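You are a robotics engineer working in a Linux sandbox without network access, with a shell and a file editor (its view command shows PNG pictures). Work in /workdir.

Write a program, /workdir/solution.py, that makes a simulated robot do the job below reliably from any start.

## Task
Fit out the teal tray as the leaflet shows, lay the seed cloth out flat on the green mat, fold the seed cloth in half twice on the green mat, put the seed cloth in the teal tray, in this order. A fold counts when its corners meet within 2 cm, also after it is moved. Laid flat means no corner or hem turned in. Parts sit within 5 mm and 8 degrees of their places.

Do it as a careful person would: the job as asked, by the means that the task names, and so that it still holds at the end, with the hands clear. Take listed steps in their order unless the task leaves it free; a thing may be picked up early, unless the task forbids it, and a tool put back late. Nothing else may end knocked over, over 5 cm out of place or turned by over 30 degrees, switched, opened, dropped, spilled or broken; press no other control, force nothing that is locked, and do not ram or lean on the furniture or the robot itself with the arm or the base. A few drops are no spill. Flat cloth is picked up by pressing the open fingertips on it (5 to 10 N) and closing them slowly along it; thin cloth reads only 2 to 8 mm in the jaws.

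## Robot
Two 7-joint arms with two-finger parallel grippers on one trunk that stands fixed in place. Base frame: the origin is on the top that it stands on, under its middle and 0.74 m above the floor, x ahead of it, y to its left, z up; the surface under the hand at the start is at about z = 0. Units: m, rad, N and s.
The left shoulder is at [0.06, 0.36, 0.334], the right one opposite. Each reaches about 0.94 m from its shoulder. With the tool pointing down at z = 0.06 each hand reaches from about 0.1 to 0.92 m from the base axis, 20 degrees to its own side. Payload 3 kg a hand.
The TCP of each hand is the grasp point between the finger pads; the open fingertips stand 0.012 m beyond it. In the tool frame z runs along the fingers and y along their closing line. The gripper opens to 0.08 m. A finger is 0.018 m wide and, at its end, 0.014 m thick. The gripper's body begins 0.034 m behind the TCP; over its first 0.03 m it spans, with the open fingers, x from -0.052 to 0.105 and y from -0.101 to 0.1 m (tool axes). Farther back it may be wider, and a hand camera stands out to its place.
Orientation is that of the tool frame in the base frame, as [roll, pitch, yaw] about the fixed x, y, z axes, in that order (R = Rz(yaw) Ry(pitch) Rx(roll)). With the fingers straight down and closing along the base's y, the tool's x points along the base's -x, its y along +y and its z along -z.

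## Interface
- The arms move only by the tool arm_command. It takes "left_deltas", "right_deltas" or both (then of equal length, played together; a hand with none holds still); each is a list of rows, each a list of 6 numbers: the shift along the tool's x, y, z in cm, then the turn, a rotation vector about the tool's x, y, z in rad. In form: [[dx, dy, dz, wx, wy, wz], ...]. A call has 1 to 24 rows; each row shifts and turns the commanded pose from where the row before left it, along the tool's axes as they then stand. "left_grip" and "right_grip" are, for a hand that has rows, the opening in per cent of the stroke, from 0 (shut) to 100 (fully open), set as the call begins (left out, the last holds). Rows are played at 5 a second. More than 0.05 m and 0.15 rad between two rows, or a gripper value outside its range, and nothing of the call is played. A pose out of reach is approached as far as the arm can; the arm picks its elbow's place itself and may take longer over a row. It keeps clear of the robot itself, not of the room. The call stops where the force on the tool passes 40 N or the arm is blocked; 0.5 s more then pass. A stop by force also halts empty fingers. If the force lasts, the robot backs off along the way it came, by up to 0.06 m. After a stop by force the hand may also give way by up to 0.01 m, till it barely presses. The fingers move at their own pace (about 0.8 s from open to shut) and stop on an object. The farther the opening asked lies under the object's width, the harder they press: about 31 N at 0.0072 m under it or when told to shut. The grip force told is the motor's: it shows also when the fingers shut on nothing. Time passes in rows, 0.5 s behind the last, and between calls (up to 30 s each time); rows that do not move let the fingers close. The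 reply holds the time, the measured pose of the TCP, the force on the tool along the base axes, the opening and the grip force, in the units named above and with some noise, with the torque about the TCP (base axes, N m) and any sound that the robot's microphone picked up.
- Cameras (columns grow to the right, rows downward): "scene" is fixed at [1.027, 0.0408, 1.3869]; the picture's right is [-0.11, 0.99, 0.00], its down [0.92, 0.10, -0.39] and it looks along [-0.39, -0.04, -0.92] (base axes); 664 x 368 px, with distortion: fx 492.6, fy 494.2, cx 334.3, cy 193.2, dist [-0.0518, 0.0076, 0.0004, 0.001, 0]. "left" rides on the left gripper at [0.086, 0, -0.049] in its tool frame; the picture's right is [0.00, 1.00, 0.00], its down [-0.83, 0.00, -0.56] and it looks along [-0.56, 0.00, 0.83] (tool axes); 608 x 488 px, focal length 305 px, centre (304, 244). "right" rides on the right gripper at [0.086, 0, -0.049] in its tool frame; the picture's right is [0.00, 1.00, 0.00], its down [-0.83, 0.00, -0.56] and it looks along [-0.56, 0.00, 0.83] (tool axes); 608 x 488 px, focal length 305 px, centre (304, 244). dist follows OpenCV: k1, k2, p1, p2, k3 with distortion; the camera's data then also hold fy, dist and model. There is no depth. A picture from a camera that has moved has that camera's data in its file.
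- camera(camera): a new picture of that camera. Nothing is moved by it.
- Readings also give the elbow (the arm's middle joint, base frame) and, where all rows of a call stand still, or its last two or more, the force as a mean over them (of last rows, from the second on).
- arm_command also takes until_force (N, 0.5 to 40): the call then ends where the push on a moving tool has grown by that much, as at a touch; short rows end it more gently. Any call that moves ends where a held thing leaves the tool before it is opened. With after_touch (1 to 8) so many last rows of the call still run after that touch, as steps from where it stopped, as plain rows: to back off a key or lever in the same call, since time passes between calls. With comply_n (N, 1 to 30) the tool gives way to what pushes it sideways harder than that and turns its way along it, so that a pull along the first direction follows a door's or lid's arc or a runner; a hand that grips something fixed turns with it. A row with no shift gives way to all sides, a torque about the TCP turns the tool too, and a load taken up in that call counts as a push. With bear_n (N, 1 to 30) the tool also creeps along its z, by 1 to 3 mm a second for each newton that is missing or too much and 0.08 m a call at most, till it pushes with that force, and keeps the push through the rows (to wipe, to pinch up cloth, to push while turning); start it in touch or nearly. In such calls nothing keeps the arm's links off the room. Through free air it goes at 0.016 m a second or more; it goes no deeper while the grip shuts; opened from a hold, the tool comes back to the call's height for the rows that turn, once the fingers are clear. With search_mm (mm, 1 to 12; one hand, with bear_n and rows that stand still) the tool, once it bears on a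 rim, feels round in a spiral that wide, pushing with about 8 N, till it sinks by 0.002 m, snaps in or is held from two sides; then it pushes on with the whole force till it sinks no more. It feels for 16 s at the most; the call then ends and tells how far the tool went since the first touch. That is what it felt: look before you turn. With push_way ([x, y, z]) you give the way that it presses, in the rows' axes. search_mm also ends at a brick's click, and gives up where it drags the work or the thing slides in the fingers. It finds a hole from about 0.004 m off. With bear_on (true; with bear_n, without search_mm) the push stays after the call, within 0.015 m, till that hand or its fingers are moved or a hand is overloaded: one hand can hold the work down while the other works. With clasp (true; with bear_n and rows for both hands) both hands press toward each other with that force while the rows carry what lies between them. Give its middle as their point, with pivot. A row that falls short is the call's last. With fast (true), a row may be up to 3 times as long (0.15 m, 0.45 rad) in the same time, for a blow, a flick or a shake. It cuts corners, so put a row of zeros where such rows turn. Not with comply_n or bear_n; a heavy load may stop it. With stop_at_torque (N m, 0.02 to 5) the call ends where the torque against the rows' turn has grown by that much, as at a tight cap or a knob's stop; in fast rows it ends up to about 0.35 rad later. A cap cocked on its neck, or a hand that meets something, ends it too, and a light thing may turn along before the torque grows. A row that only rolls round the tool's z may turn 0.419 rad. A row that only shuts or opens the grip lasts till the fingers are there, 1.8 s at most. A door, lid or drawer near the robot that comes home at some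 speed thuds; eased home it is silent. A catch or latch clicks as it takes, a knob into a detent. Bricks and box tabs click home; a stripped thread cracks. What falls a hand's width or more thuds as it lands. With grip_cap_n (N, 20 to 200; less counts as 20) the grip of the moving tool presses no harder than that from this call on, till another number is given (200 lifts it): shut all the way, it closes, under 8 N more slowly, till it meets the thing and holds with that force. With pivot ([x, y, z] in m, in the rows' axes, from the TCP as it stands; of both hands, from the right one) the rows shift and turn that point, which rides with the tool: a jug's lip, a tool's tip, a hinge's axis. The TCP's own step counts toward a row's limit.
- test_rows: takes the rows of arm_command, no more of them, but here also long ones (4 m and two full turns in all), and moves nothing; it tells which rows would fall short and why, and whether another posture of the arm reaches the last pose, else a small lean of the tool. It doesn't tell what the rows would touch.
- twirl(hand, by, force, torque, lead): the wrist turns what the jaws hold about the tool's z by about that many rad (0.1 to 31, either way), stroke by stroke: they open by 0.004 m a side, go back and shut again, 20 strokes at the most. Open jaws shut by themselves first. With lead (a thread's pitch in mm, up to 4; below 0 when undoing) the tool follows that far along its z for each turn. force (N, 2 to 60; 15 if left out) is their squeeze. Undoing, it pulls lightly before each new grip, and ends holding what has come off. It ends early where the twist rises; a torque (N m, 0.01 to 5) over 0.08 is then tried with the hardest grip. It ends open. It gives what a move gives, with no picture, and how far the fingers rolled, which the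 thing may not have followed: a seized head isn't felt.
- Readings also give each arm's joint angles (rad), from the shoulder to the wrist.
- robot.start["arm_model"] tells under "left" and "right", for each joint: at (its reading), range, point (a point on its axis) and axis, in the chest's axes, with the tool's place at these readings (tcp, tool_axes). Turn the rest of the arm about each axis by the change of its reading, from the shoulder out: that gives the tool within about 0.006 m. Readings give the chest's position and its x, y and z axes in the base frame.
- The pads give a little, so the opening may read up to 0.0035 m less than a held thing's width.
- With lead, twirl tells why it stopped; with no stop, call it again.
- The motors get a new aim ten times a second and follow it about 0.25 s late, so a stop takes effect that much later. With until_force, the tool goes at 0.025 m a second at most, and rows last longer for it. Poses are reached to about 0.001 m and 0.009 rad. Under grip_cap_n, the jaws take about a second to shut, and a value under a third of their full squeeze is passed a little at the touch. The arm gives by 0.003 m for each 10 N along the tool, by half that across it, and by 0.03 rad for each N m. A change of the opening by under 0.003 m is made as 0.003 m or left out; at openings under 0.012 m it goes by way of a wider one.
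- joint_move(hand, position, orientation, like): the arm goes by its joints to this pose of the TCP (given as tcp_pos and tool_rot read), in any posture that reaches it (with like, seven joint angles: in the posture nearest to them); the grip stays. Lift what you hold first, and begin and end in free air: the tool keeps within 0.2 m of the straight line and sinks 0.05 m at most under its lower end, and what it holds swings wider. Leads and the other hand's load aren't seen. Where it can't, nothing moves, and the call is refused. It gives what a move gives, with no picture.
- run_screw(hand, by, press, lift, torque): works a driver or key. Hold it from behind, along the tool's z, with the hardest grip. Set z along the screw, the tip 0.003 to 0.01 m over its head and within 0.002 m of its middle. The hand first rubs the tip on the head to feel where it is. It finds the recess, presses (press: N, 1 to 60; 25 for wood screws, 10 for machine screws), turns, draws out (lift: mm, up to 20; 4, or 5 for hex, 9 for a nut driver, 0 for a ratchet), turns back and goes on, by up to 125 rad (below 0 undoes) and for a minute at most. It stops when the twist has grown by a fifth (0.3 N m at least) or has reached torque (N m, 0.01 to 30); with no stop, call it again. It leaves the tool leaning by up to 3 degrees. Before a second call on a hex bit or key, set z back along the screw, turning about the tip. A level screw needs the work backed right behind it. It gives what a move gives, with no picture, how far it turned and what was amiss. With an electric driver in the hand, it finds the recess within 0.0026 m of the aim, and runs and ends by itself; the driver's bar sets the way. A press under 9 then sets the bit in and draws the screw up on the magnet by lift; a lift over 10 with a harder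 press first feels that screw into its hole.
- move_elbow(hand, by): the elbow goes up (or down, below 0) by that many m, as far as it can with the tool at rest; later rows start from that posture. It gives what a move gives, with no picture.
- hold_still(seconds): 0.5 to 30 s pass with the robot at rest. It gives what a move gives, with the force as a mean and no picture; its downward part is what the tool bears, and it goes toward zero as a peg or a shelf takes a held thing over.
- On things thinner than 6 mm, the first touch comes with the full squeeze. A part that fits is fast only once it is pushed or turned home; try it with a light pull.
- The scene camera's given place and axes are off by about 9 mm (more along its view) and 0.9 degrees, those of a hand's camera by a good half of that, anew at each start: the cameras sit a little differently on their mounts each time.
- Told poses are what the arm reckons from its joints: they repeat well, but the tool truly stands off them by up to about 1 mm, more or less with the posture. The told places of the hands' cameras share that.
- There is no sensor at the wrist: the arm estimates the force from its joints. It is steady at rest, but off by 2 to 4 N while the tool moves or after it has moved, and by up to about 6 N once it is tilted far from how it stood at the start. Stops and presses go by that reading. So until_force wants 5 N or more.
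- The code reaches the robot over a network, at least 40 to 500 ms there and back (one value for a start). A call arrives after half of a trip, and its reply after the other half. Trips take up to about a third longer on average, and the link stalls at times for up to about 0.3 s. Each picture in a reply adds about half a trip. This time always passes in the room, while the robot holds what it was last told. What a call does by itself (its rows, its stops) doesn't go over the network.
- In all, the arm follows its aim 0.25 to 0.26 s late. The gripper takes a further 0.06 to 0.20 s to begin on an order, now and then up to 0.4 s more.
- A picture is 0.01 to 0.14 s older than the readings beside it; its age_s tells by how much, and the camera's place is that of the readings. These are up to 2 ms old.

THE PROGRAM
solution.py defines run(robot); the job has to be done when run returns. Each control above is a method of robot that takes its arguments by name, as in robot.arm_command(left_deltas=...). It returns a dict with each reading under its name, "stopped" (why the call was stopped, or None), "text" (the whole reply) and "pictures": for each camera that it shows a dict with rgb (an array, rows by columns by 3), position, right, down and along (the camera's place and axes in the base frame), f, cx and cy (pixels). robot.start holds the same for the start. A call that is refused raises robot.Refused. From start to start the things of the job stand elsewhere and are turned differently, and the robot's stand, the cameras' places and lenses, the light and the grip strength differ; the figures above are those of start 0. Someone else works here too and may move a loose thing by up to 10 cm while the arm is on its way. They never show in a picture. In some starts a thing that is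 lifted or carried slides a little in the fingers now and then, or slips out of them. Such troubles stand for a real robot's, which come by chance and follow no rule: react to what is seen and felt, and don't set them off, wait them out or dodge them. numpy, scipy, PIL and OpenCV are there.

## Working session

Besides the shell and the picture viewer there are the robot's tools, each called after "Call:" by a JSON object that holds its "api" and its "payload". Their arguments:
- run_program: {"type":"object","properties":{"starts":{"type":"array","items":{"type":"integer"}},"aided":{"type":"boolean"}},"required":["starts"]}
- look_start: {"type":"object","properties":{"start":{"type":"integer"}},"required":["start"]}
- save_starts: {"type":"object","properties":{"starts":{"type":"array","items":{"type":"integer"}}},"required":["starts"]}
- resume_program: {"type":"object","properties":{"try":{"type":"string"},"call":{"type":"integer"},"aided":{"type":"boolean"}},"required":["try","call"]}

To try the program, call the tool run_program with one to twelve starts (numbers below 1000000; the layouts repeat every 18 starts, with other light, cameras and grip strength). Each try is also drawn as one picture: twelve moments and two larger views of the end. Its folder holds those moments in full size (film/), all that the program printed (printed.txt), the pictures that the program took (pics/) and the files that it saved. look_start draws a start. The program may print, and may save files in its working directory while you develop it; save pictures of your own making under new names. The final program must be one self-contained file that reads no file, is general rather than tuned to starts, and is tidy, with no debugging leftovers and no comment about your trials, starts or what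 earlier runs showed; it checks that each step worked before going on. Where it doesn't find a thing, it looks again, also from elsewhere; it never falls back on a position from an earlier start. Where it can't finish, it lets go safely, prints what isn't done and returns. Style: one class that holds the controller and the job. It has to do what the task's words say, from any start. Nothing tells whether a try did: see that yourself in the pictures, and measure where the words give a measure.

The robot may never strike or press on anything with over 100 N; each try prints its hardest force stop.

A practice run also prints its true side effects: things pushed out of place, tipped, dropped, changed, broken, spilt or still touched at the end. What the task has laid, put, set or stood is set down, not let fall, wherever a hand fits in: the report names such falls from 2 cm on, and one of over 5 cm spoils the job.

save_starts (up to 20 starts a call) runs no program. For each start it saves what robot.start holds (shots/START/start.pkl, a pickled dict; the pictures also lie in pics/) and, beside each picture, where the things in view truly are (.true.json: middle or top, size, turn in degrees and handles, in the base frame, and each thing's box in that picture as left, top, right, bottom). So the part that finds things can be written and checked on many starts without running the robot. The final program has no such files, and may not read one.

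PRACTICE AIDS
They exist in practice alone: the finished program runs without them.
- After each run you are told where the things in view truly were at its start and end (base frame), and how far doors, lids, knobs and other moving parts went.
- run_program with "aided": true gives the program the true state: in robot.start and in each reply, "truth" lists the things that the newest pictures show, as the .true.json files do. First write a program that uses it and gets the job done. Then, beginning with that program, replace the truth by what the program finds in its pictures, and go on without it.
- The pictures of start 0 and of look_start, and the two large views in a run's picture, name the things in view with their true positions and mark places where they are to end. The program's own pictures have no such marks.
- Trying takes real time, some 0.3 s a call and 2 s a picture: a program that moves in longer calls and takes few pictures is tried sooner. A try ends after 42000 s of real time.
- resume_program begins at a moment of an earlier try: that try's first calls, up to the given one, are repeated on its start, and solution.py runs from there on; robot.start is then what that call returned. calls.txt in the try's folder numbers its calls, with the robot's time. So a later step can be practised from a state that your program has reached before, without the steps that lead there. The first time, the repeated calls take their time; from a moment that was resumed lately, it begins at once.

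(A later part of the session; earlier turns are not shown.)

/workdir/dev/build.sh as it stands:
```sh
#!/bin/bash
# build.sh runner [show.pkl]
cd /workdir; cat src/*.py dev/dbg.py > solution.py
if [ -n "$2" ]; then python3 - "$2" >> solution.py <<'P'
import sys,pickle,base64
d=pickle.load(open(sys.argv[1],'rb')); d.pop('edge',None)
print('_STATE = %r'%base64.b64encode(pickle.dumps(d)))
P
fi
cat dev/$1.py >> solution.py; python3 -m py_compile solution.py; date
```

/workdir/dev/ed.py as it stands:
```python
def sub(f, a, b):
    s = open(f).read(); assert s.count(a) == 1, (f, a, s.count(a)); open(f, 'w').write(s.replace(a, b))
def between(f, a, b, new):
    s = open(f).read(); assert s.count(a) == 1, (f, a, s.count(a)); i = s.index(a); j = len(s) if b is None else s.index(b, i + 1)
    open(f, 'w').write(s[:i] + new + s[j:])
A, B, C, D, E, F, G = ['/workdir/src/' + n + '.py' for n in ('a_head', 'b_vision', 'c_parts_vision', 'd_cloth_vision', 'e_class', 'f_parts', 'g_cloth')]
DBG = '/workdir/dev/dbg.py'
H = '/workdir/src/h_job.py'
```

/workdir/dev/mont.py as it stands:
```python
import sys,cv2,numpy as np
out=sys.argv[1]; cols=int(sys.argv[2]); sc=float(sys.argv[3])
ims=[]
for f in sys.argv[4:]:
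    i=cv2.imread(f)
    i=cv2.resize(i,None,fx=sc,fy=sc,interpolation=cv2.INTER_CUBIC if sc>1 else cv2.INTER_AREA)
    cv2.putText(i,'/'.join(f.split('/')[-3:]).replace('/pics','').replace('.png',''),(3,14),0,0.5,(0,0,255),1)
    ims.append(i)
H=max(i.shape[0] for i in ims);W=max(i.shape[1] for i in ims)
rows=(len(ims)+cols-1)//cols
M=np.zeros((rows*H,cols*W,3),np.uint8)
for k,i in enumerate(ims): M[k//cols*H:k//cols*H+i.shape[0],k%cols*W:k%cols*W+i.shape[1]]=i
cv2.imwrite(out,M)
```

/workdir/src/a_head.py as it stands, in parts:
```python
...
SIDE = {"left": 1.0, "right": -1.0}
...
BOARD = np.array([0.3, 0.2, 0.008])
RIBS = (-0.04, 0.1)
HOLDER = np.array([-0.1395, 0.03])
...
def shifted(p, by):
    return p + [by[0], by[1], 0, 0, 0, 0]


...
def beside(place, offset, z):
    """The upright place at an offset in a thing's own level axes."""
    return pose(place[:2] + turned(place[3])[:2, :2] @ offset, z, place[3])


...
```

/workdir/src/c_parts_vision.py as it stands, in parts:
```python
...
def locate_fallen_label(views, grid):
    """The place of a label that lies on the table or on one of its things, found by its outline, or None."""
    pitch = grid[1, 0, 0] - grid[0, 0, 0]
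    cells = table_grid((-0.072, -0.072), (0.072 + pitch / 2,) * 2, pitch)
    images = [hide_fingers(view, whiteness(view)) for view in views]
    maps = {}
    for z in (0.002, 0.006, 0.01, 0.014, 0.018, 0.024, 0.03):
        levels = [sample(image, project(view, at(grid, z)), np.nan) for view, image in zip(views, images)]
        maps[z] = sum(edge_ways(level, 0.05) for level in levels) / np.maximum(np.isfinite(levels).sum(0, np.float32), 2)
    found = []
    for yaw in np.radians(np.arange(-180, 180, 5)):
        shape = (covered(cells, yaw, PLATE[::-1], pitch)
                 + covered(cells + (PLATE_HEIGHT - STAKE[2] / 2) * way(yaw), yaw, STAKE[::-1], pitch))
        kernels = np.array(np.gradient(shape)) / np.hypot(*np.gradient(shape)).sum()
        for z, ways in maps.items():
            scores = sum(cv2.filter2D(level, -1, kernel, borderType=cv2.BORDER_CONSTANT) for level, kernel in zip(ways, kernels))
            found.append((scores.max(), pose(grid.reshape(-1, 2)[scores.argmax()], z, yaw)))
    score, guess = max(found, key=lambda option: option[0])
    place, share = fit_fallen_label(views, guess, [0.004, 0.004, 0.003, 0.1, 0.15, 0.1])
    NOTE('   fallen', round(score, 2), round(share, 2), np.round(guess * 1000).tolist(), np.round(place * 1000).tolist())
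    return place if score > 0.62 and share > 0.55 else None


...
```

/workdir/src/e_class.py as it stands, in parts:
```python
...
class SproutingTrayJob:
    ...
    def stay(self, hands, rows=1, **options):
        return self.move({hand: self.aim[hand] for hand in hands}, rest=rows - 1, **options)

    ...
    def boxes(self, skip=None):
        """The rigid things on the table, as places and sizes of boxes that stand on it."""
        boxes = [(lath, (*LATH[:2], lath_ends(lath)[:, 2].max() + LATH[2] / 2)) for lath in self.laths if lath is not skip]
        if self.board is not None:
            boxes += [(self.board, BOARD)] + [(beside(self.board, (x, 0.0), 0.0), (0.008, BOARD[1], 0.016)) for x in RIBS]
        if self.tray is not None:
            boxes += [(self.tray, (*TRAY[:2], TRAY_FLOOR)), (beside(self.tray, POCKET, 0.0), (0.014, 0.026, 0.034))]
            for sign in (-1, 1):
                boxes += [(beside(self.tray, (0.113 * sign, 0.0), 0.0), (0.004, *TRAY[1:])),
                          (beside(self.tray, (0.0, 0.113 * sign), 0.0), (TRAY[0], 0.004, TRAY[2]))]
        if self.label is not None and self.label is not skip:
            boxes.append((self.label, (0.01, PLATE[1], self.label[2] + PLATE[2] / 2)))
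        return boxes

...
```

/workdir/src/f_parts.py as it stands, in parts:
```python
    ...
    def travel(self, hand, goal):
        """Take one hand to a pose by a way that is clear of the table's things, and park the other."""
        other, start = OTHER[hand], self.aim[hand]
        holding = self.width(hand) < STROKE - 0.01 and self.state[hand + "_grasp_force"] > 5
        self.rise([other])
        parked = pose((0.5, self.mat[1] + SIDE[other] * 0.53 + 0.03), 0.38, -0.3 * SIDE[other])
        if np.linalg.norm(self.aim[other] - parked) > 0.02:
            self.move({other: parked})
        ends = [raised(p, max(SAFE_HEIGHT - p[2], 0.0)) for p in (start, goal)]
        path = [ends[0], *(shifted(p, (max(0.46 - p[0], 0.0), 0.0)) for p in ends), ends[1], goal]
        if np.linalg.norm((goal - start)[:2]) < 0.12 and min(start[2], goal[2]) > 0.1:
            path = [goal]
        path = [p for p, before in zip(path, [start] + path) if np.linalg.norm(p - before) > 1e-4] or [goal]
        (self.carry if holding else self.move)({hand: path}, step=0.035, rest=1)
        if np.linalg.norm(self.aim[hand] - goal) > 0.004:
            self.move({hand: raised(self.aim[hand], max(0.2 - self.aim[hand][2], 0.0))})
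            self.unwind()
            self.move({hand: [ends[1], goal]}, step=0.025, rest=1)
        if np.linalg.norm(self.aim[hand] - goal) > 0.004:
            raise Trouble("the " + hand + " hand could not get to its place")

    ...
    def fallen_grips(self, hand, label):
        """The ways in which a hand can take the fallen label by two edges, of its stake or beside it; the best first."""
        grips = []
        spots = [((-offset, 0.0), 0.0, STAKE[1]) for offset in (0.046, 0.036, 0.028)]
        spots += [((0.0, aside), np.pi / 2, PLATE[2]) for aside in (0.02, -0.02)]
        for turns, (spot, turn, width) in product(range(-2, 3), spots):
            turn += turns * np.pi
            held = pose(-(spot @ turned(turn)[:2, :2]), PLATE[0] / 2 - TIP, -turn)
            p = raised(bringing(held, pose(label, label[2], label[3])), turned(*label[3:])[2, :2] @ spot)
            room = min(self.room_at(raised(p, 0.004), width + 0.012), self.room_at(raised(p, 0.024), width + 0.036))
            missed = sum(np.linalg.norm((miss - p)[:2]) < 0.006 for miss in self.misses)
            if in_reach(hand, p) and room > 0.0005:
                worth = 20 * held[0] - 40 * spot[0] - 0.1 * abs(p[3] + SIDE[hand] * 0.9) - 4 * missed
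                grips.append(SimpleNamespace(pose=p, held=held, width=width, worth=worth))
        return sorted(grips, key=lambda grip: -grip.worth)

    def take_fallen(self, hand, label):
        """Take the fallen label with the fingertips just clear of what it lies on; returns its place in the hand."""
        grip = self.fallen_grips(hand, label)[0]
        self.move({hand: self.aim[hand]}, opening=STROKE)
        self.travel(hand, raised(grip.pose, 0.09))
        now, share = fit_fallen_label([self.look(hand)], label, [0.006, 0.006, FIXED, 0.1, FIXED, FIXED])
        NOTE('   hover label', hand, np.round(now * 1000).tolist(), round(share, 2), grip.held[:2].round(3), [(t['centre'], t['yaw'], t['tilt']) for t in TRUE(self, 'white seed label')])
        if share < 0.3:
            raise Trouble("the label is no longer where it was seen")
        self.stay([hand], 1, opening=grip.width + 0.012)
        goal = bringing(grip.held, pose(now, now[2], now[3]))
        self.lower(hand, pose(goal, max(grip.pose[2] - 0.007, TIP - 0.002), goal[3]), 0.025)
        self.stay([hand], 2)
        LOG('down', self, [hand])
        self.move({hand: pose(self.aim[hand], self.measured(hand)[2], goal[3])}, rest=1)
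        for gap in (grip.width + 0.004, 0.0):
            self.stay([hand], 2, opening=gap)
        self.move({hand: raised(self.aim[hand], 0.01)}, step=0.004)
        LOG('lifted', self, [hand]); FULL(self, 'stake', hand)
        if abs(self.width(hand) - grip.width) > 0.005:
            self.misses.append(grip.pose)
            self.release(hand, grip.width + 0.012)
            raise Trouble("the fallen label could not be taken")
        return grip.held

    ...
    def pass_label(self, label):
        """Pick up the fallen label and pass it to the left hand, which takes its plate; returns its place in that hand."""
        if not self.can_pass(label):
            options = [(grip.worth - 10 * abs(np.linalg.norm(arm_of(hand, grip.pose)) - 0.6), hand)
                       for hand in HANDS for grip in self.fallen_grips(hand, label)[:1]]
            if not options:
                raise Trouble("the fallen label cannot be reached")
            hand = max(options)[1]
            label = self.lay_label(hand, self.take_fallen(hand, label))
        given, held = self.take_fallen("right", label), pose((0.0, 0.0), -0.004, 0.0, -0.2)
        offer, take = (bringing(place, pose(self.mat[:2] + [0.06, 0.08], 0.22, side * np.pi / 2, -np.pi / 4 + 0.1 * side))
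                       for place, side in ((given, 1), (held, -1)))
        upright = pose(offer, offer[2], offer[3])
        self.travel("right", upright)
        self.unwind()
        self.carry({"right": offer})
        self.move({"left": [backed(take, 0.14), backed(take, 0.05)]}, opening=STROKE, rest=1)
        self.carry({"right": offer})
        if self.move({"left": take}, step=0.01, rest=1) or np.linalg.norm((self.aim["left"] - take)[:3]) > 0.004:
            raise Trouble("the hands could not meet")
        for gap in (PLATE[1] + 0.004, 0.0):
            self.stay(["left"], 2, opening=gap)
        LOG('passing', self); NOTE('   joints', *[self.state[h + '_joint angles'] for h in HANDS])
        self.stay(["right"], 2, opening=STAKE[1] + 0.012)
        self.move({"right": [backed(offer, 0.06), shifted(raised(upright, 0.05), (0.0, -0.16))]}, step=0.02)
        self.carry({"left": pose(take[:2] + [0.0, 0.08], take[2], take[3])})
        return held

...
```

Call:
{"api": "run_program", "payload": {"starts": [36,37,38,39,40,41,43,48,23], "aided": true}}

```text
start 36: the program ran to its end; ended at 379 s after 201 calls; force stops 0; side effects: none; picture: runs/110_start36/film.png
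truly, at the start (base frame, m): teal tray middle [0.513, 0.325, 0.016], turned 94.0 degrees; bamboo lath middle [0.463, -0.451, 0.012], turned 130.0 degrees; bamboo lath middle [0.539, -0.345, 0.022], turned 89.0 degrees; bamboo lath middle [0.54, -0.291, 0.022], turned 89.0 degrees; bamboo lath middle [0.484, -0.207, 0.01], turned -92.0 degrees; white seed label middle [0.371, -0.285, 0.049], turned 89.0 degrees; seed cloth middle [0.461, -0.041, 0.025], its own corners [[0.562, -0.03, 0.008], [0.491, -0.025, 0.001], [0.372, -0.034, 0.001], [0.482, -0.079, 0.03]], 14% lying open; green mat top [0.51, 0.005, 0.0], turned 90.0 degrees; teal tray top [0.519, 0.325, 0.016], turned 94.0 degrees; parts board middle [0.51, -0.318, 0.014], turned 89.0 degrees
truly, at the end (base frame, m): teal tray middle [0.512, 0.325, 0.016], turned 94.0 degrees; bamboo lath middle [0.463, -0.451, 0.012], turned 130.0 degrees; bamboo lath middle [0.539, -0.345, 0.022], turned 89.0 degrees; bamboo lath middle [0.54, -0.291, 0.022], turned 89.0 degrees; bamboo lath middle [0.484, -0.207, 0.01], turned -92.0 degrees; white seed label middle [0.397, 0.317, 0.053], turned 94.0 degrees; seed cloth middle [0.451, -0.039, 0.021], its own corners [[0.558, -0.033, 0.013], [0.485, -0.026, 0.001], [0.36, -0.03, 0.001], [0.472, -0.08, 0.015]], 16% lying open; green mat top [0.51, 0.005, 0.0], turned 90.0 degrees; teal tray top [0.519, 0.325, 0.016], turned 94.0 degrees; leaflet middle [0.202, 0.034, 0.133], turned 77.0 degrees; parts board middle [0.51, -0.318, 0.014], turned 89.0 degrees

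start 37: the program ran to its end; ended at 525 s after 266 calls; force stops 0; side effects: none; picture: runs/110_start37/film.png
truly, at the start (base frame, m): teal tray middle [0.537, 0.33, 0.016], turned 84.0 degrees; bamboo lath middle [0.475, -0.436, 0.006], turned -90.0 degrees; bamboo lath middle [0.56, -0.337, 0.022], turned 90.0 degrees; bamboo lath middle [0.56, -0.283, 0.022], turned 90.0 degrees; bamboo lath middle [0.457, -0.2, 0.01], turned 90.0 degrees; white seed label middle [0.391, -0.28, 0.049], turned 90.0 degrees; seed cloth middle [0.449, -0.056, 0.022], its own corners [[0.538, -0.081, 0.011], [0.474, -0.035, 0.001], [0.375, -0.03, 0.001], [0.477, -0.103, 0.001]], 15% lying open; green mat top [0.51, 0.005, 0.0], turned 90.0 degrees; teal tray top [0.544, 0.33, 0.016], turned 84.0 degrees; parts board middle [0.53, -0.31, 0.014], turned 90.0 degrees
truly, at the end (base frame, m): teal tray middle [0.537, 0.33, 0.016], turned 84.0 degrees; bamboo lath middle [0.475, -0.436, 0.006], turned -90.0 degrees; bamboo lath middle [0.56, -0.337, 0.022], turned 90.0 degrees; bamboo lath middle [0.56, -0.283, 0.022], turned 90.0 degrees; bamboo lath middle [0.457, -0.197, 0.01], turned 90.0 degrees; white seed label middle [0.54, -0.078, 0.001], turned -169.0 degrees; seed cloth middle [0.44, -0.059, 0.019], its own corners [[0.527, -0.083, 0.006], [0.461, -0.035, 0.001], [0.367, -0.033, 0.002], [0.461, -0.104, 0.002]], 15% lying open; green mat top [0.51, 0.005, 0.0], turned 90.0 degrees; teal tray top [0.544, 0.33, 0.016], turned 84.0 degrees; parts board middle [0.531, -0.31, 0.014], turned 90.0 degrees
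the label is not in the tray's pocket

start 38: the program ran to its end; ended at 336 s after 159 calls; force stops 0; side effects: none; picture: runs/110_start38/film.png
truly, at the start (base frame, m): teal tray middle [0.536, 0.38, 0.016], turned 88.0 degrees; bamboo lath middle [0.459, -0.391, 0.006], turned -82.0 degrees; bamboo lath middle [0.56, -0.287, 0.022], turned 90.0 degrees; bamboo lath middle [0.56, -0.233, 0.022], turned 90.0 degrees; bamboo lath middle [0.537, -0.169, 0.022], turned -90.0 degrees; white seed label middle [0.391, -0.23, 0.049], turned 90.0 degrees; seed cloth middle [0.506, 0.066, 0.024], its own corners [[0.611, 0.073, 0.005], [0.519, 0.092, 0.001], [0.425, 0.088, 0.001], [0.503, 0.024, 0.001]], 16% lying open; green mat top [0.51, 0.055, 0.0], turned 90.0 degrees; teal tray top [0.542, 0.38, 0.016], turned 88.0 degrees; parts board middle [0.53, -0.26, 0.014], turned 90.0 degrees
truly, at the end (base frame, m): teal tray middle [0.536, 0.38, 0.016], turned 88.0 degrees; bamboo lath middle [0.459, -0.391, 0.006], turned -82.0 degrees; bamboo lath middle [0.56, -0.287, 0.022], turned 90.0 degrees; bamboo lath middle [0.56, -0.233, 0.022], turned 90.0 degrees; bamboo lath middle [0.537, -0.169, 0.022], turned -90.0 degrees; white seed label middle [0.421, 0.383, 0.053], turned 88.0 degrees; seed cloth middle [0.505, 0.059, 0.019], its own corners [[0.61, 0.071, 0.002], [0.519, 0.092, 0.001], [0.425, 0.088, 0.001], [0.495, 0.021, 0.003]], 19% lying open; green mat top [0.51, 0.055, 0.0], turned 90.0 degrees; teal tray top [0.543, 0.38, 0.016], turned 88.0 degrees; parts board middle [0.53, -0.26, 0.014], turned 90.0 degrees; leaflet middle [0.208, 0.024, 0.133], turned 82.0 degrees

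start 39: the program ran to its end; ended at 284 s after 150 calls; force stops 0; side effects: pressed on back wall with the arm or base; picture: runs/110_start39/film.png
truly, at the start (base frame, m): teal tray middle [0.552, 0.326, 0.016], turned 78.0 degrees; bamboo lath middle [0.406, -0.376, 0.018], turned 65.0 degrees; bamboo lath middle [0.549, -0.34, 0.022], turned 79.0 degrees; bamboo lath middle [0.559, -0.287, 0.022], turned 79.0 degrees; bamboo lath middle [0.586, -0.208, 0.015], turned -88.0 degrees; white seed label middle [0.393, -0.252, 0.049], turned 79.0 degrees; seed cloth middle [0.453, -0.013, 0.026], its own corners [[0.55, 0.013, 0.021], [0.487, 0.009, 0.001], [0.355, -0.012, 0.001], [0.481, -0.047, 0.016]], 15% lying open; green mat top [0.51, 0.005, 0.0], turned 90.0 degrees; teal tray top [0.559, 0.324, 0.016], turned 78.0 degrees; parts board middle [0.524, -0.308, 0.014], turned 79.0 degrees; leaflet middle [0.197, 0.028, 0.133], turned 91.0 degrees
truly, at the end (base frame, m): teal tray middle [0.552, 0.325, 0.016], turned 78.0 degrees; bamboo lath middle [0.406, -0.376, 0.018], turned 65.0 degrees; bamboo lath middle [0.549, -0.34, 0.022], turned 79.0 degrees; bamboo lath middle [0.559, -0.287, 0.022], turned 79.0 degrees; bamboo lath middle [0.586, -0.208, 0.015], turned -88.0 degrees; white seed label middle [0.44, 0.35, 0.053], turned 77.0 degrees; seed cloth middle [0.453, -0.013, 0.026], its own corners [[0.55, 0.013, 0.021], [0.487, 0.009, 0.001], [0.355, -0.012, 0.001], [0.481, -0.047, 0.016]], 15% lying open; green mat top [0.51, 0.005, 0.0], turned 90.0 degrees; teal tray top [0.559, 0.324, 0.016], turned 78.0 degrees; leaflet middle [0.197, 0.028, 0.133], turned 91.0 degrees; parts board middle [0.524, -0.308, 0.014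], turned 79.0 degrees

start 40: the program ran to its end; ended at 182 s after 100 calls; force stops 0; side effects: none; picture: runs/110_start40/film.png
truly, at the start (base frame, m): teal tray middle [0.522, 0.372, 0.016], turned 94.0 degrees; bamboo lath middle [0.356, -0.233, 0.006], turned 4.0 degrees; bamboo lath middle [0.56, -0.287, 0.022], turned 90.0 degrees; bamboo lath middle [0.56, -0.233, 0.022], turned 90.0 degrees; bamboo lath middle [0.577, -0.146, 0.012], turned 175.0 degrees; white seed label middle [0.391, -0.23, 0.049], turned 90.0 degrees; seed cloth middle [0.447, 0.104, 0.026], its own corners [[0.55, 0.122, 0.013], [0.466, 0.117, 0.001], [0.357, 0.12, 0.001], [0.464, 0.063, 0.04]], 15% lying open; green mat top [0.51, 0.055, 0.0], turned 90.0 degrees; teal tray top [0.528, 0.372, 0.016], turned 94.0 degrees; parts board middle [0.53, -0.26, 0.014], turned 90.0 degrees
truly, at the end (base frame, m): teal tray middle [0.522, 0.372, 0.016], turned 94.0 degrees; bamboo lath middle [0.356, -0.233, 0.006], turned 4.0 degrees; bamboo lath middle [0.56, -0.287, 0.022], turned 90.0 degrees; bamboo lath middle [0.56, -0.233, 0.022], turned 90.0 degrees; bamboo lath middle [0.577, -0.146, 0.012], turned 85.0 degrees; white seed label middle [0.407, 0.363, 0.053], turned -86.0 degrees; seed cloth middle [0.447, 0.104, 0.026], its own corners [[0.55, 0.122, 0.013], [0.466, 0.117, 0.001], [0.357, 0.12, 0.001], [0.464, 0.063, 0.04]], 15% lying open; green mat top [0.51, 0.055, 0.0], turned 90.0 degrees; teal tray top [0.529, 0.372, 0.016], turned 94.0 degrees; leaflet middle [0.176, 0.078, 0.133], turned 85.0 degrees; parts board middle [0.53, -0.26, 0.014], turned 90.0 degrees

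start 41: the program ran to its end; ended at 289 s after 130 calls; force stops 0; side effects: none; picture: runs/110_start41/film.png
truly, at the start (base frame, m): teal tray middle [0.509, 0.225, 0.016], turned 83.0 degrees; bamboo lath middle [0.424, -0.535, 0.011], turned 61.0 degrees; bamboo lath middle [0.519, -0.441, 0.022], turned 84.0 degrees; bamboo lath middle [0.525, -0.387, 0.022], turned 84.0 degrees; bamboo lath middle [0.422, -0.312, 0.019], turned -98.0 degrees; white seed label middle [0.357, -0.366, 0.049], turned 84.0 degrees; seed cloth middle [0.474, -0.092, 0.021], its own corners [[0.575, -0.084, 0.012], [0.502, -0.07, 0.001], [0.387, -0.08, 0.001], [0.489, -0.13, 0.001]], 17% lying open; green mat top [0.51, -0.095, 0.0], turned 90.0 degrees; teal tray top [0.515, 0.224, 0.016], turned 83.0 degrees; parts board middle [0.492, -0.411, 0.014], turned 84.0 degrees; leaflet middle [0.183, -0.076, 0.133], turned 94.0 degrees
truly, at the end (base frame, m): teal tray middle [0.509, 0.225, 0.016], turned 83.0 degrees; bamboo lath middle [0.424, -0.535, 0.011], turned 61.0 degrees; bamboo lath middle [0.519, -0.441, 0.022], turned 84.0 degrees; bamboo lath middle [0.525, -0.387, 0.022], turned 84.0 degrees; bamboo lath middle [0.422, -0.312, 0.019], turned -98.0 degrees; white seed label middle [0.405, -0.35, 0.018], turned 83.0 degrees; seed cloth middle [0.474, -0.092, 0.021], its own corners [[0.575, -0.084, 0.012], [0.502, -0.07, 0.001], [0.387, -0.08, 0.001], [0.489, -0.13, 0.001]], 17% lying open; green mat top [0.51, -0.095, 0.0], turned 90.0 degrees; teal tray top [0.515, 0.224, 0.016], turned 83.0 degrees; parts board middle [0.492, -0.411, 0.014], turned 84.0 degrees
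the label is not in the tray's pocket

start 43: the program ran to its end; ended at 272 s after 122 calls; force stops 0; side effects: none; picture: runs/110_start43/film.png
truly, at the start (base frame, m): teal tray middle [0.508, 0.233, 0.016], turned 88.0 degrees; bamboo lath middle [0.456, -0.515, 0.018], turned 108.0 degrees; bamboo lath middle [0.548, -0.435, 0.022], turned 89.0 degrees; bamboo lath middle [0.549, -0.381, 0.022], turned 89.0 degrees; bamboo lath middle [0.512, -0.314, 0.022], turned 94.0 degrees; white seed label middle [0.381, -0.374, 0.049], turned 89.0 degrees; seed cloth middle [0.515, -0.073, 0.024], its own corners [[0.618, -0.055, 0.026], [0.548, -0.05, 0.001], [0.447, -0.044, 0.001], [0.551, -0.106, 0.001]], 15% lying open; teal tray top [0.515, 0.232, 0.016], turned 88.0 degrees; parts board middle [0.519, -0.408, 0.014], turned 89.0 degrees
truly, at the end (base frame, m): teal tray middle [0.508, 0.233, 0.016], turned 88.0 degrees; bamboo lath middle [0.456, -0.515, 0.018], turned 108.0 degrees; bamboo lath middle [0.548, -0.435, 0.022], turned 89.0 degrees; bamboo lath middle [0.549, -0.381, 0.022], turned 89.0 degrees; bamboo lath middle [0.511, -0.314, 0.022], turned 94.0 degrees; white seed label middle [0.289, -0.335, 0.001], turned 91.0 degrees; seed cloth middle [0.515, -0.073, 0.024], its own corners [[0.618, -0.055, 0.026], [0.548, -0.05, 0.001], [0.447, -0.044, 0.001], [0.551, -0.106, 0.001]], 15% lying open; green mat top [0.51, -0.095, 0.0], turned 90.0 degrees; teal tray top [0.515, 0.232, 0.016], turned 88.0 degrees; parts board middle [0.518, -0.408, 0.014], turned 89.0 degrees
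the label is not in the tray's pocket

start 48: the program ran to its end; ended at 704 s after 362 calls; force stops 0; side effects: none; picture: runs/110_start48/film.png
truly, at the start (base frame, m): teal tray middle [0.536, 0.227, 0.016], turned 79.0 degrees; bamboo lath middle [0.569, -0.535, 0.015], turned 63.0 degrees; bamboo lath middle [0.556, -0.444, 0.022], turned 91.0 degrees; bamboo lath middle [0.555, -0.39, 0.022], turned 91.0 degrees; bamboo lath middle [0.612, -0.336, 0.022], turned 86.0 degrees; white seed label middle [0.386, -0.39, 0.049], turned 91.0 degrees; seed cloth middle [0.513, -0.054, 0.021], its own corners [[0.611, -0.07, 0.013], [0.545, -0.035, 0.001], [0.427, -0.02, 0.001], [0.536, -0.104, 0.001]], 15% lying open; green mat top [0.51, -0.095, 0.0], turned 90.0 degrees; teal tray top [0.542, 0.225, 0.016], turned 79.0 degrees; parts board middle [0.526, -0.417, 0.014], turned 91.0 degrees; leaflet middle [0.208, -0.085, 0.133], turned 83.0 degrees
truly, at the end (base frame, m): teal tray middle [0.536, 0.227, 0.016], turned 79.0 degrees; bamboo lath middle [0.569, -0.535, 0.015], turned 63.0 degrees; bamboo lath middle [0.556, -0.444, 0.022], turned 91.0 degrees; bamboo lath middle [0.555, -0.39, 0.022], turned 91.0 degrees; bamboo lath middle [0.612, -0.336, 0.022], turned 86.0 degrees; white seed label middle [0.543, -0.175, 0.001], turned -174.0 degrees; seed cloth middle [0.514, -0.054, 0.021], its own corners [[0.612, -0.073, 0.012], [0.545, -0.035, 0.001], [0.428, -0.02, 0.001], [0.538, -0.111, 0.001]], 15% lying open; green mat top [0.51, -0.095, 0.0], turned 90.0 degrees; teal tray top [0.542, 0.225, 0.016], turned 79.0 degrees; parts board middle [0.526, -0.417, 0.014], turned 91.0 degrees
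the label is not in the tray's pocket

start 23: the program ran to its end; ended at 174 s after 74 calls; force stops 0; side effects: none; picture: runs/110_start23/film.png
truly, at the start (base frame, m): teal tray middle [0.509, 0.225, 0.016], turned 83.0 degrees; bamboo lath middle [0.424, -0.535, 0.011], turned 61.0 degrees; bamboo lath middle [0.519, -0.441, 0.022], turned 84.0 degrees; bamboo lath middle [0.525, -0.387, 0.022], turned 84.0 degrees; bamboo lath middle [0.422, -0.312, 0.019], turned -98.0 degrees; white seed label middle [0.357, -0.366, 0.049], turned 84.0 degrees; seed cloth middle [0.474, -0.092, 0.021], its own corners [[0.575, -0.084, 0.012], [0.502, -0.07, 0.001], [0.387, -0.08, 0.001], [0.489, -0.13, 0.001]], 17% lying open; green mat top [0.51, -0.095, 0.0], turned 90.0 degrees; teal tray top [0.515, 0.224, 0.016], turned 83.0 degrees; parts board middle [0.492, -0.411, 0.014], turned 84.0 degrees
truly, at the end (base frame, m): teal tray middle [0.508, 0.232, 0.016], turned 87.0 degrees; bamboo lath middle [0.424, -0.535, 0.011], turned 61.0 degrees; bamboo lath middle [0.519, -0.441, 0.022], turned 84.0 degrees; bamboo lath middle [0.524, -0.387, 0.022], turned 84.0 degrees; bamboo lath middle [0.422, -0.312, 0.019], turned -98.0 degrees; white seed label middle [0.394, 0.238, 0.053], turned 89.0 degrees; seed cloth middle [0.474, -0.092, 0.021], its own corners [[0.575, -0.084, 0.012], [0.502, -0.07, 0.001], [0.387, -0.08, 0.001], [0.489, -0.13, 0.001]], 17% lying open; green mat top [0.51, -0.095, 0.0], turned 90.0 degrees; teal tray top [0.515, 0.232, 0.016], turned 87.0 degrees; leaflet middle [0.183, -0.076, 0.133], turned 94.0 degrees
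```

```bash
cd /workdir && for d in runs/110_*; do echo == $d; grep -E "DROPPED|fallen|hover|TROUBLE [^t]|TROUBLE th|SHORT|FORCE|ELBOW|short|joints|LABEL" $d/log.txt | sed -E 's/\.0([],])/\1/g' | cut -c1-140 | head -14; done
```

```text
== runs/110_start23
DROPPED 0.0 0.15859384149095468
   fallen 0.51 0.29 [498, -519, 6, -87, 0, 0] [489, -519, 6, -153, 139, -189]
   short -3.6
LABEL OK
== runs/110_start36
DROPPED 0.02 0.15175671864769388
   fallen 0.59 0.89 [408, -277, 18, -1920, 0, 0] [409, -280, 20, -1880, 12, 408]
TROUBLE the label was not found
   fallen 0.64 0.9 [408, -279, 18, -1920, 0, 0] [409, -280, 21, -1884, 11, 412]
   hover label left [410, -280, 21, -1874, 11, 412] 0.95 [ 0.046 -0.   ] [([0.417, -0.256, 0.02], 162, 90)]
   hover label right [631, 43, 1, -2358, 0, -0] 0.94 [0.046 0.   ] [([0.649, 0.062, 0.001], 135, 90)]
 182.2 SHORT right [0.571 0.042 0.199 7.854 0.    0.   ] off 80 [-0.18  1.46  1.56  1.35 -1.45  1.58 -3.64] [0.3839, -0.3351, 0.3689]  || ri
TROUBLE a hand could not get to its place
 206.1 SHORT left [ 0.479  0.356  0.265 -0.4   -0.2    0.   ] off 31 [ 0.12 -0.35 -0.13  2.56 -0.13  0.97 -1.06] [0.0288, 0.3742, 0.6591] st
 206.1 SHORT right [ 0.479 -0.346  0.265  0.4   -0.2    0.   ] off 199 [-1.09  0.97  1.61  2.33 -1.17  1.16 -2.02] [0.252, -0.5531, 0.5149] 
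   fallen 0.83 0.86 [542, -103, 2, -1309, 0, 0] [542, -103, 2, -1308, 75, -5]
   hover label left [542, -102, 2, -1303, 75, -5] 0.91 [ 0.046 -0.   ] [([0.534, -0.077, 0.002], -164, 92)]
   hover label right [632, 124, 1, -790, -0, 0] 0.94 [ 0.046 -0.   ] [([0.613, 0.142, 0.001], -135, 90)]
 287.2 SHORT right [0.571 0.042 0.199 1.571 0.    0.   ] off 119 [ 0.56  0.81  0.28  1.31 -0.24  1.05  1.62] [0.2878, -0.1888, 0.4941] stopp
== runs/110_start37
DROPPED 0.02 0.1424729664156487
   fallen 0.91 0.9 [420, -268, 10, -2443, 0, 0] [420, -269, 10, -2447, 19, -6]
   hover label left [421, -268, 10, -2434, 19, -6] 0.95 [0.02 0.  ] [([0.439, -0.252, 0.009], 130, 90)]
TROUBLE the fallen label could not be taken
   fallen 0.91 0.9 [420, -268, 10, -2443, 0, 0] [421, -268, 10, -2447, 19, 5]
   hover label left [421, -268, 10, -2430, 19, 5] 0.97 [0.02 0.  ] [([0.439, -0.251, 0.009], 130, 90)]
TROUBLE the fallen label could not be taken
   fallen 0.92 0.92 [420, -268, 10, -2443, 0, 0] [420, -269, 10, -2448, 12, -4]
   hover label left [419, -268, 10, -2443, 12, -4] 0.94 [ 0.046 -0.   ] [([0.439, -0.251, 0.009], 130, 90)]
   hover label right [632, 84, 1, -2357, -0, 0] 1.0 [0.046 0.   ] [([0.649, 0.103, 0.001], 135, 90)]
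 247.9 SHORT right [0.57  0.042 0.199 7.854 0.    0.   ] off 96 [-0.06  1.52  1.63  1.22 -1.55  1.65 -3.64] [0.38, -0.2991, 0.3541]  || righ
TROUBLE a hand could not get to its place
 253.2 SHORT right [ 0.54  -0.056  0.216  4.8    0.     0.   ] off 186 [-0.06  1.49  1.64  1.22 -1.52  1.66 -3.64] [0.379, -0.298, 0.365]  |
 277.1 SHORT left [ 0.479  0.285  0.3   -0.4   -0.2    0.   ] off 3 [ 0.3  -0.22 -0.11  2.37 -0.08  1.18 -0.2 ] [0.0711, 0.366, 0.66] stoppe
== runs/110_start38
DROPPED 0.0 0.1556227514940776
   fallen 0.73 0.7 [314, -228, 2, -3142, 0, 0] [314, -226, 2, -3149, 45, -11]
   hover label left [312, -226, 2, -3149, 45, -11] 1.0 [ 0.046 -0.   ] [([0.338, -0.227, 0.001], 90, 90)]
   hover label right [630, -23, 1, -3136, -0, -0] 1.0 [0.046 0.   ] [([0.656, -0.024, 0.001], 90, 90)]
 160.4 SHORT right [0.57  0.094 0.199 7.854 0.    0.   ] off 104 [-0.35  1.49  1.62  1.53 -1.5   1.62 -3.65] [0.384, -0.389, 0.3631]  || rig
TROUBLE a hand could not get to its place
   fallen 0.83 0.84 [540, -50, 6, -1309, 0, 0] [541, -50, 3, -1318, 68, -9]
   hover label left [541, -51, 3, -1318, 68, -9] 0.71 [ 0.046 -0.   ] [([0.535, -0.027, 0.005], -165, 95)]
   hover label right [631, 176, 1, -781, 0, 0] 0.95 [ 0.046 -0.   ] [([0.613, 0.194, 0.001], -135, 90)]
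   joints [0.541, 0.15, -0.278, 2.25, 1.031, 0.852, -2.063] [0.222, 0.49, 0.499, 1.946, 0.791, 0.449, -1.618]
   short 1.6
LABEL OK
== runs/110_start39
DROPPED 0.0 0.16553538341794052
   fallen 0.7 0.79 [322, -233, 6, 2880, 0, 0] [322, -233, 4, 2914, 101, -8]
   hover label left [323, -233, 4, 2911, 101, -8] 0.83 [ 0.046 -0.   ] [([0.346, -0.238, 0.005], 77, 96)]
   hover label right [628, 105, 1, -3136, -0, -0] 0.92 [0.046 0.   ] [([0.654, 0.105, 0.001], 90, 90)]
 142.6 SHORT right [0.57  0.042 0.199 7.854 0.    0.   ] off 80 [-0.14  1.55  1.67  1.32 -1.57  1.67 -3.64] [0.384, -0.322, 0.3501]  || righ
TROUBLE a hand could not get to its place
 148.0 SHORT right [ 0.54  -0.055  0.216  4.83   0.     0.   ] off 168 [-0.13  1.51  1.68  1.31 -1.54  1.7  -3.65] [0.383, -0.32, 0.3609]  |
 149.3 SHORT right [ 6.36e-01  8.20e-02  1.16e-01  4.83e+00  2.00e-03 -4.00e-03] off 18 [-0.14  1.48  1.49  1.34 -1.46  1.52 -3.64] [0.3839,
 162.8 SHORT left [ 0.479  0.226  0.335 -0.4   -0.2    0.   ] off 5 [ 0.62 -0.22 -0.3   2.27 -0.09  1.28 -0.05] [0.0808, 0.3752, 0.6599] sto
 162.8 SHORT right [ 0.479 -0.216  0.335  0.4   -0.2    0.   ] off 14 [-1.16  1.07  1.92  2.16 -0.87  1.71  0.56] [0.2371, -0.571, 0.5099] s
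   fallen 0.92 0.92 [638, 73, 2, -1484, 0, 0] [639, 72, 2, -1452, 18, 11]
   hover label left [640, 72, 2, -1455, 18, 11] 1.0 [ 0.046 -0.   ] [([0.636, 0.098, 0.001], -173, 90)]
   hover label right [628, -115, 1, -4, -0, 0] 0.82 [ 0.046 -0.   ] [([0.602, -0.115, 0.001], -90, 90)]
   joints [0.257, 0.183, 0.119, 2.208, 0.998, 0.75, -1.958] [-0.304, 0.597, 0.962, 2.089, 0.335, 0.354, -1.386]
== runs/110_start40
DROPPED 0.02 0.148138796521281
   fallen 0.74 0.76 [478, -215, 24, -1571, 0, 0] [479, -215, 28, -1497, -323, -55]
   hover label left [480, -215, 28, -1509, -323, -55] 0.91 [ 0.036 -0.   ] [([0.478, -0.191, 0.02], 4, 72)]
   hover label right [631, -48, 1, -809, 0, 0] 0.86 [ 0.046 -0.   ] [([0.614, -0.03, 0.001], 44, 90)]
   joints [0.141, 0.143, 0.138, 2.257, 0.974, 0.798, -2.019] [0.223, 0.489, 0.494, 1.946, 0.784, 0.457, -1.613]
   short -1.1
LABEL OK
== runs/110_start41
DROPPED 0.0 0.15892025655576542
   fallen 0.68 0.67 [288, -351, 6, 2880, 0, 0] [286, -352, 3, 2925, 143, -5]
  87.2 SHORT left [ 0.331 -0.362  0.11  -3.358  0.     0.   ] off 151 [ 0.96  1.25  0.3   0.49 -0.29  1.42 -2.23] [0.226, 0.0799, 0.359]  ||
   hover label left [286, -353, 3, 2928, 143, -5] 0.91 [ 0.046 -0.   ] [([0.311, -0.358, 0.006], 78, 96)]
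 105.7 SHORT left [ 0.677 -0.115  0.112 -3.142  0.     0.   ] off 359 [ 1.01  1.24  0.31  0.52 -0.3   1.4  -2.19] [0.2111, 0.0721, 0.362]  |
TROUBLE a hand could not get to its place
 111.2 SHORT left [ 0.541 -0.035  0.216 -3.358  0.     0.   ] off 350 [ 1.02  1.26  0.3   0.48 -0.29  1.42 -2.2 ] [0.2089, 0.0699, 0.3559]  
 120.3 SHORT left [ 0.423 -0.36   0.05  -3.357 -0.007  0.014] off 3 [ 1.07  1.44  0.13  0.43 -0.14  1.25 -2.23] [0.2059, 0.071, 0.2921] stop
   fallen 0.71 0.86 [380, -345, 18, 2967, 0, 0] [381, -346, 22, 2970, -150, 376]
TROUBLE the fallen label cannot be reached
   fallen 0.65 0.78 [380, -341, 18, 2880, 0, 0] [381, -346, 22, 2964, -157, 368]
TROUBLE the fallen label cannot be reached
   fallen 0.65 0.81 [380, -347, 18, 2967, 0, 0] [381, -346, 22, 2967, -159, 376]
TROUBLE the fallen label cannot be reached
== runs/110_start43
DROPPED 0.0 0.15213900619212395
   fallen 0.67 0.75 [306, -369, 6, -3142, 0, 0] [306, -369, 4, -3102, 114, -3]
  86.5 SHORT left [ 0.352 -0.368  0.11  -3.102  0.     0.   ] off 137 [ 0.95  1.21  0.29  0.55 -0.28  1.4  -1.98] [0.229, 0.083, 0.3711]  ||
   hover label left [305, -370, 4, -3100, 114, -3] 0.88 [ 0.046 -0.   ] [([0.331, -0.369, 0.005], 92, 96)]
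TROUBLE the fallen label could not be taken
   fallen 0.74 0.66 [264, -335, 2, -3142, 0, 0] [265, -336, 2, -3112, 16, -3]
TROUBLE the fallen label cannot be reached
   fallen 0.75 0.72 [264, -335, 2, -3142, 0, 0] [264, -336, 2, -3125, 21, -7]
TROUBLE the fallen label cannot be reached
   fallen 0.75 0.69 [264, -335, 2, -3142, 0, 0] [265, -336, 3, -3124, 23, -23]
TROUBLE the fallen label cannot be reached
   fallen 0.74 0.65 [264, -335, 2, -3142, 0, 0] [265, -336, 3, -3115, 17, -9]
TROUBLE the fallen label cannot be reached
   fallen 0.74 0.72 [264, -335, 2, -3142, 0, 0] [264, -336, 2, -3122, 12, -11]
== runs/110_start48
DROPPED 0.0 0.15146066357349564
   fallen 0.86 0.91 [374, -391, 30, -3142, 0, 0] [373, -391, 30, -3116, 20, 12]
   hover label right [372, -391, 30, -3115, 20, 12] 1.0 [0.046 0.   ] [([0.397, -0.391, 0.029], 91, 90)]
  92.2 SHORT right [ 0.571 -0.058  0.199  7.854  0.     0.   ] off 232 [ 1.8  -1.72 -1.4   2.44 -1.54  1.8  -3.64] [0.2099, -0.6479, 0.2999]
TROUBLE a hand could not get to its place
   fallen 0.93 0.91 [542, -201, 2, -1571, 0, 0] [541, -201, 2, -1551, 5, 4]
   hover label left [541, -200, 2, -1547, 5, 4] 1.0 [ 0.046 -0.   ] [([0.54, -0.175, 0.001], -179, 90)]
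   hover label right [632, 25, 1, -3147, 0, 0] 0.91 [0.046 0.   ] [([0.657, 0.026, 0.001], 90, 90)]
 203.7 SHORT right [ 0.571 -0.058  0.199  7.854  0.     0.   ] off 89 [-0.39  1.6   1.71  1.57 -1.6   1.71 -3.64] [0.383, -0.4061, 0.3348]  
TROUBLE a hand could not get to its place
   fallen 0.83 0.86 [546, -201, 2, -1484, 0, 0] [546, -201, 2, -1466, 2, -1]
   hover label left [546, -200, 2, -1465, 2, -1] 1.0 [ 0.046 -0.   ] [([0.543, -0.175, 0.001], -174, 90)]
   hover label right [631, 25, 1, -3141, 0, 0] 1.0 [0.046 0.   ] [([0.656, 0.025, 0.001], 90, 90)]
 317.0 SHORT right [ 0.571 -0.058  0.199  7.854  0.     0.   ] off 88 [-0.39  1.6   1.71  1.57 -1.6   1.71 -3.64] [0.3831, -0.406, 0.3358]  
```

```bash
cd /workdir && grep -E "SHORT" runs/110_start41/log.txt | head -2 | cut -c110-520; grep -E "SHORT" runs/110_start36/log.txt | sed -n 4p | cut -c110-420; grep -E "down|lifted" runs/110_start37/log.txt | head -6 | cut -c1-70;  grep -E "down|lifted" runs/110_start43/log.txt | head -3 | cut -c1-70; sed -n '/DROPPED/,$p' runs/110_start23/log.txt | grep -E "in hand|lowered|searched|short|label" | cut -c1-140; python dev/mont.py v/a.png 3 0.6 runs/110_start37/snap_0[12].png runs/110_start43/snap_01.png
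```

```text
.23] [0.226, 0.0799, 0.359]  || left hand out of reach, approached as far as the arm can: row 15 (row 15: the arm is stretched; short by 0.027 m and 0.035 rad) left joints allow a turn about the tool's z of: [1.396, -4.363]
.19] [0.2111, 0.0721, 0.362]  || left hand out of reach, approached as far as the arm can: row 8 (row 8: the arm is stretched; short by 0.006 m and 0.0 rad) left joints allow a turn about the tool's z of: [1.396, -4.363]
[0.2878, -0.1888, 0.4941] stopped in row 6 (right hand): the held thing left the tool; the commanded pose is now the measured one || right joints allow a turn about the tool's z of: [0.524, -5.585] heard: thud stops so far: 1 stopped in row 6 (right hand): the held thing left the tool; the commanded pose is no
  93.1 down      l [ 408 -254   40] F[0 0 2] w44.1 g1 |  rt132
  98.1 lifted    l [ 409 -254   50] F[ 0  0 -2] w0.0 g25 |  rt138
 147.0 down      l [ 408 -253   40] F[-1  0  2] w43.9 g0 |  rt188
 152.0 lifted    l [ 409 -252   50] F[-2  1 -1] w0.0 g25 |  rt193
 199.2 down      l [ 455 -239   20] F[0 1 2] w26.2 g0 |  rt241
 204.0 lifted    l [ 454 -238   30] F[ 0  2 -3] w12.7 g32 |  rt249
  96.5 down      l [ 351 -368   13] F[0 0 0] w25.7 g0 |  rt142
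 101.8 lifted    l [ 351 -368   23] F[ 0  0 -1] w0.0 g23 |  rt146
   label [ 385.7  240.3   78.  -120.2    0.     0. ] 0.25 [([0.358, -0.369, 0.049], 84.0, 6)]
   label [ 392.1  240.    78.  -110.2    0.    -0. ] 0.12 [([0.358, -0.369, 0.049], 84.0, 6)]
   label [ 358.8 -370.    74.  -172.5    0.     0. ] 0.58 [([0.358, -0.369, 0.049], 84.0, 6)]
   label [ 359.1 -369.6   74.  -190.5    0.     0. ] 0.56 [([0.358, -0.369, 0.049], 84.0, 6)]
 121.9 lowered   r [ 358 -369   77] F[ 0  0 -1] w80.0 g0 |  rt163
   label by right
   in hand [-1.3, 0.7, -3.2, 136.4, -202.0, 22.3] 0.98 [ 0.6 -1.1]
 142.3 lowered   r [396 238  92] F[-1  1  0] w55.7 g22 | stopped in row 2 (right hand): the force on the tool changed by as much as was aske
 160.5 searched  r [395 239  77] F[-1  0  7] w54.4 g19 |  rt217
 162.2 lowered   r [395 239  77] F[-2  1  2] w54.2 g18 | stopped in row 1 (right hand): the force on the tool changed by as much as was aske
   short -3.6
   label [394.9 239.4  78.  -50.3   0.   -0. ] 0.5 [([0.394, 0.238, 0.053], 89.0, 2)]
   label [394.4 239.1  78.    1.5  -0.   -0. ] 0.56 [([0.394, 0.238, 0.053], 89.0, 2)]
```

View /workdir/v/a.png

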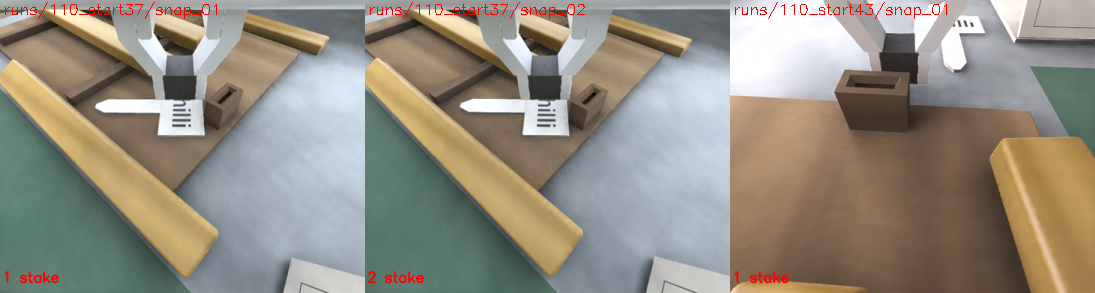

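```bash
cd /workdir && python - <<'E'
import sys; sys.path.insert(0,'dev')
from ed import *
sub(E,'''(0.008, BOARD[1], 0.016)) for x in RIBS]
''','''(0.008, BOARD[1], 0.016)) for x in RIBS]
            boxes.append((beside(self.board, HOLDER, 0.0), (0.01, 0.022, 0.028)))
''')
sub(F,'''        path = [ends[0], *(shifted(p, (max(0.46 - p[0], 0.0), 0.0)) for p in ends), ends[1], goal]
''','''        lane = [shifted(p, (0.46 - p[0], SIDE[hand] * max(-0.29 - SIDE[hand] * p[1], 0.0))) if p[0] < 0.46 else p for p in ends]
        path = [ends[0], *lane, ends[1], goal]
''')
sub(F,'''        given, held = self.take_fallen("right", label), pose''','''        given, held = self.take_fallen("right", label) * [1, 1, 1, 0, 0, 0], pose''')
sub(F,'''worth = 20 * held[0] - 40 * spot[0] - 0.1 * abs(p[3] + SIDE[hand] * 0.9) - 4 * missed''','''worth = 20 * held[0] * (hand == "right") - 40 * spot[0] - 0.1 * abs(p[3] + SIDE[hand] * 0.9) - 4 * missed''')
sub(C,'score > 0.62 and share > 0.55','score > 0.5 and share > 0.55')
sub(F,'''        for gap in (grip.width + 0.004, 0.0):
            self.stay([hand], 2, opening=gap)
''','''        for gap in (grip.width + 0.003, grip.width - 0.001, 0.0):
            self.stay([hand], 2, opening=gap)
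''')
sub(F,'''            options = [(grip.worth - 10 * abs(''','''            options = [(grip.worth - 5 * abs(''')
E
cat src/*.py | grep -n "held\[3\] + np.pi"; dev/build.sh r_drop
```

```text
1387:                           for x, y, yaw in product(*[np.arange(-0.12, 0.13, 0.02)] * 2, held[3] + np.pi / 4 * np.arange(-4, 5))])
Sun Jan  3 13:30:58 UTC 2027
```

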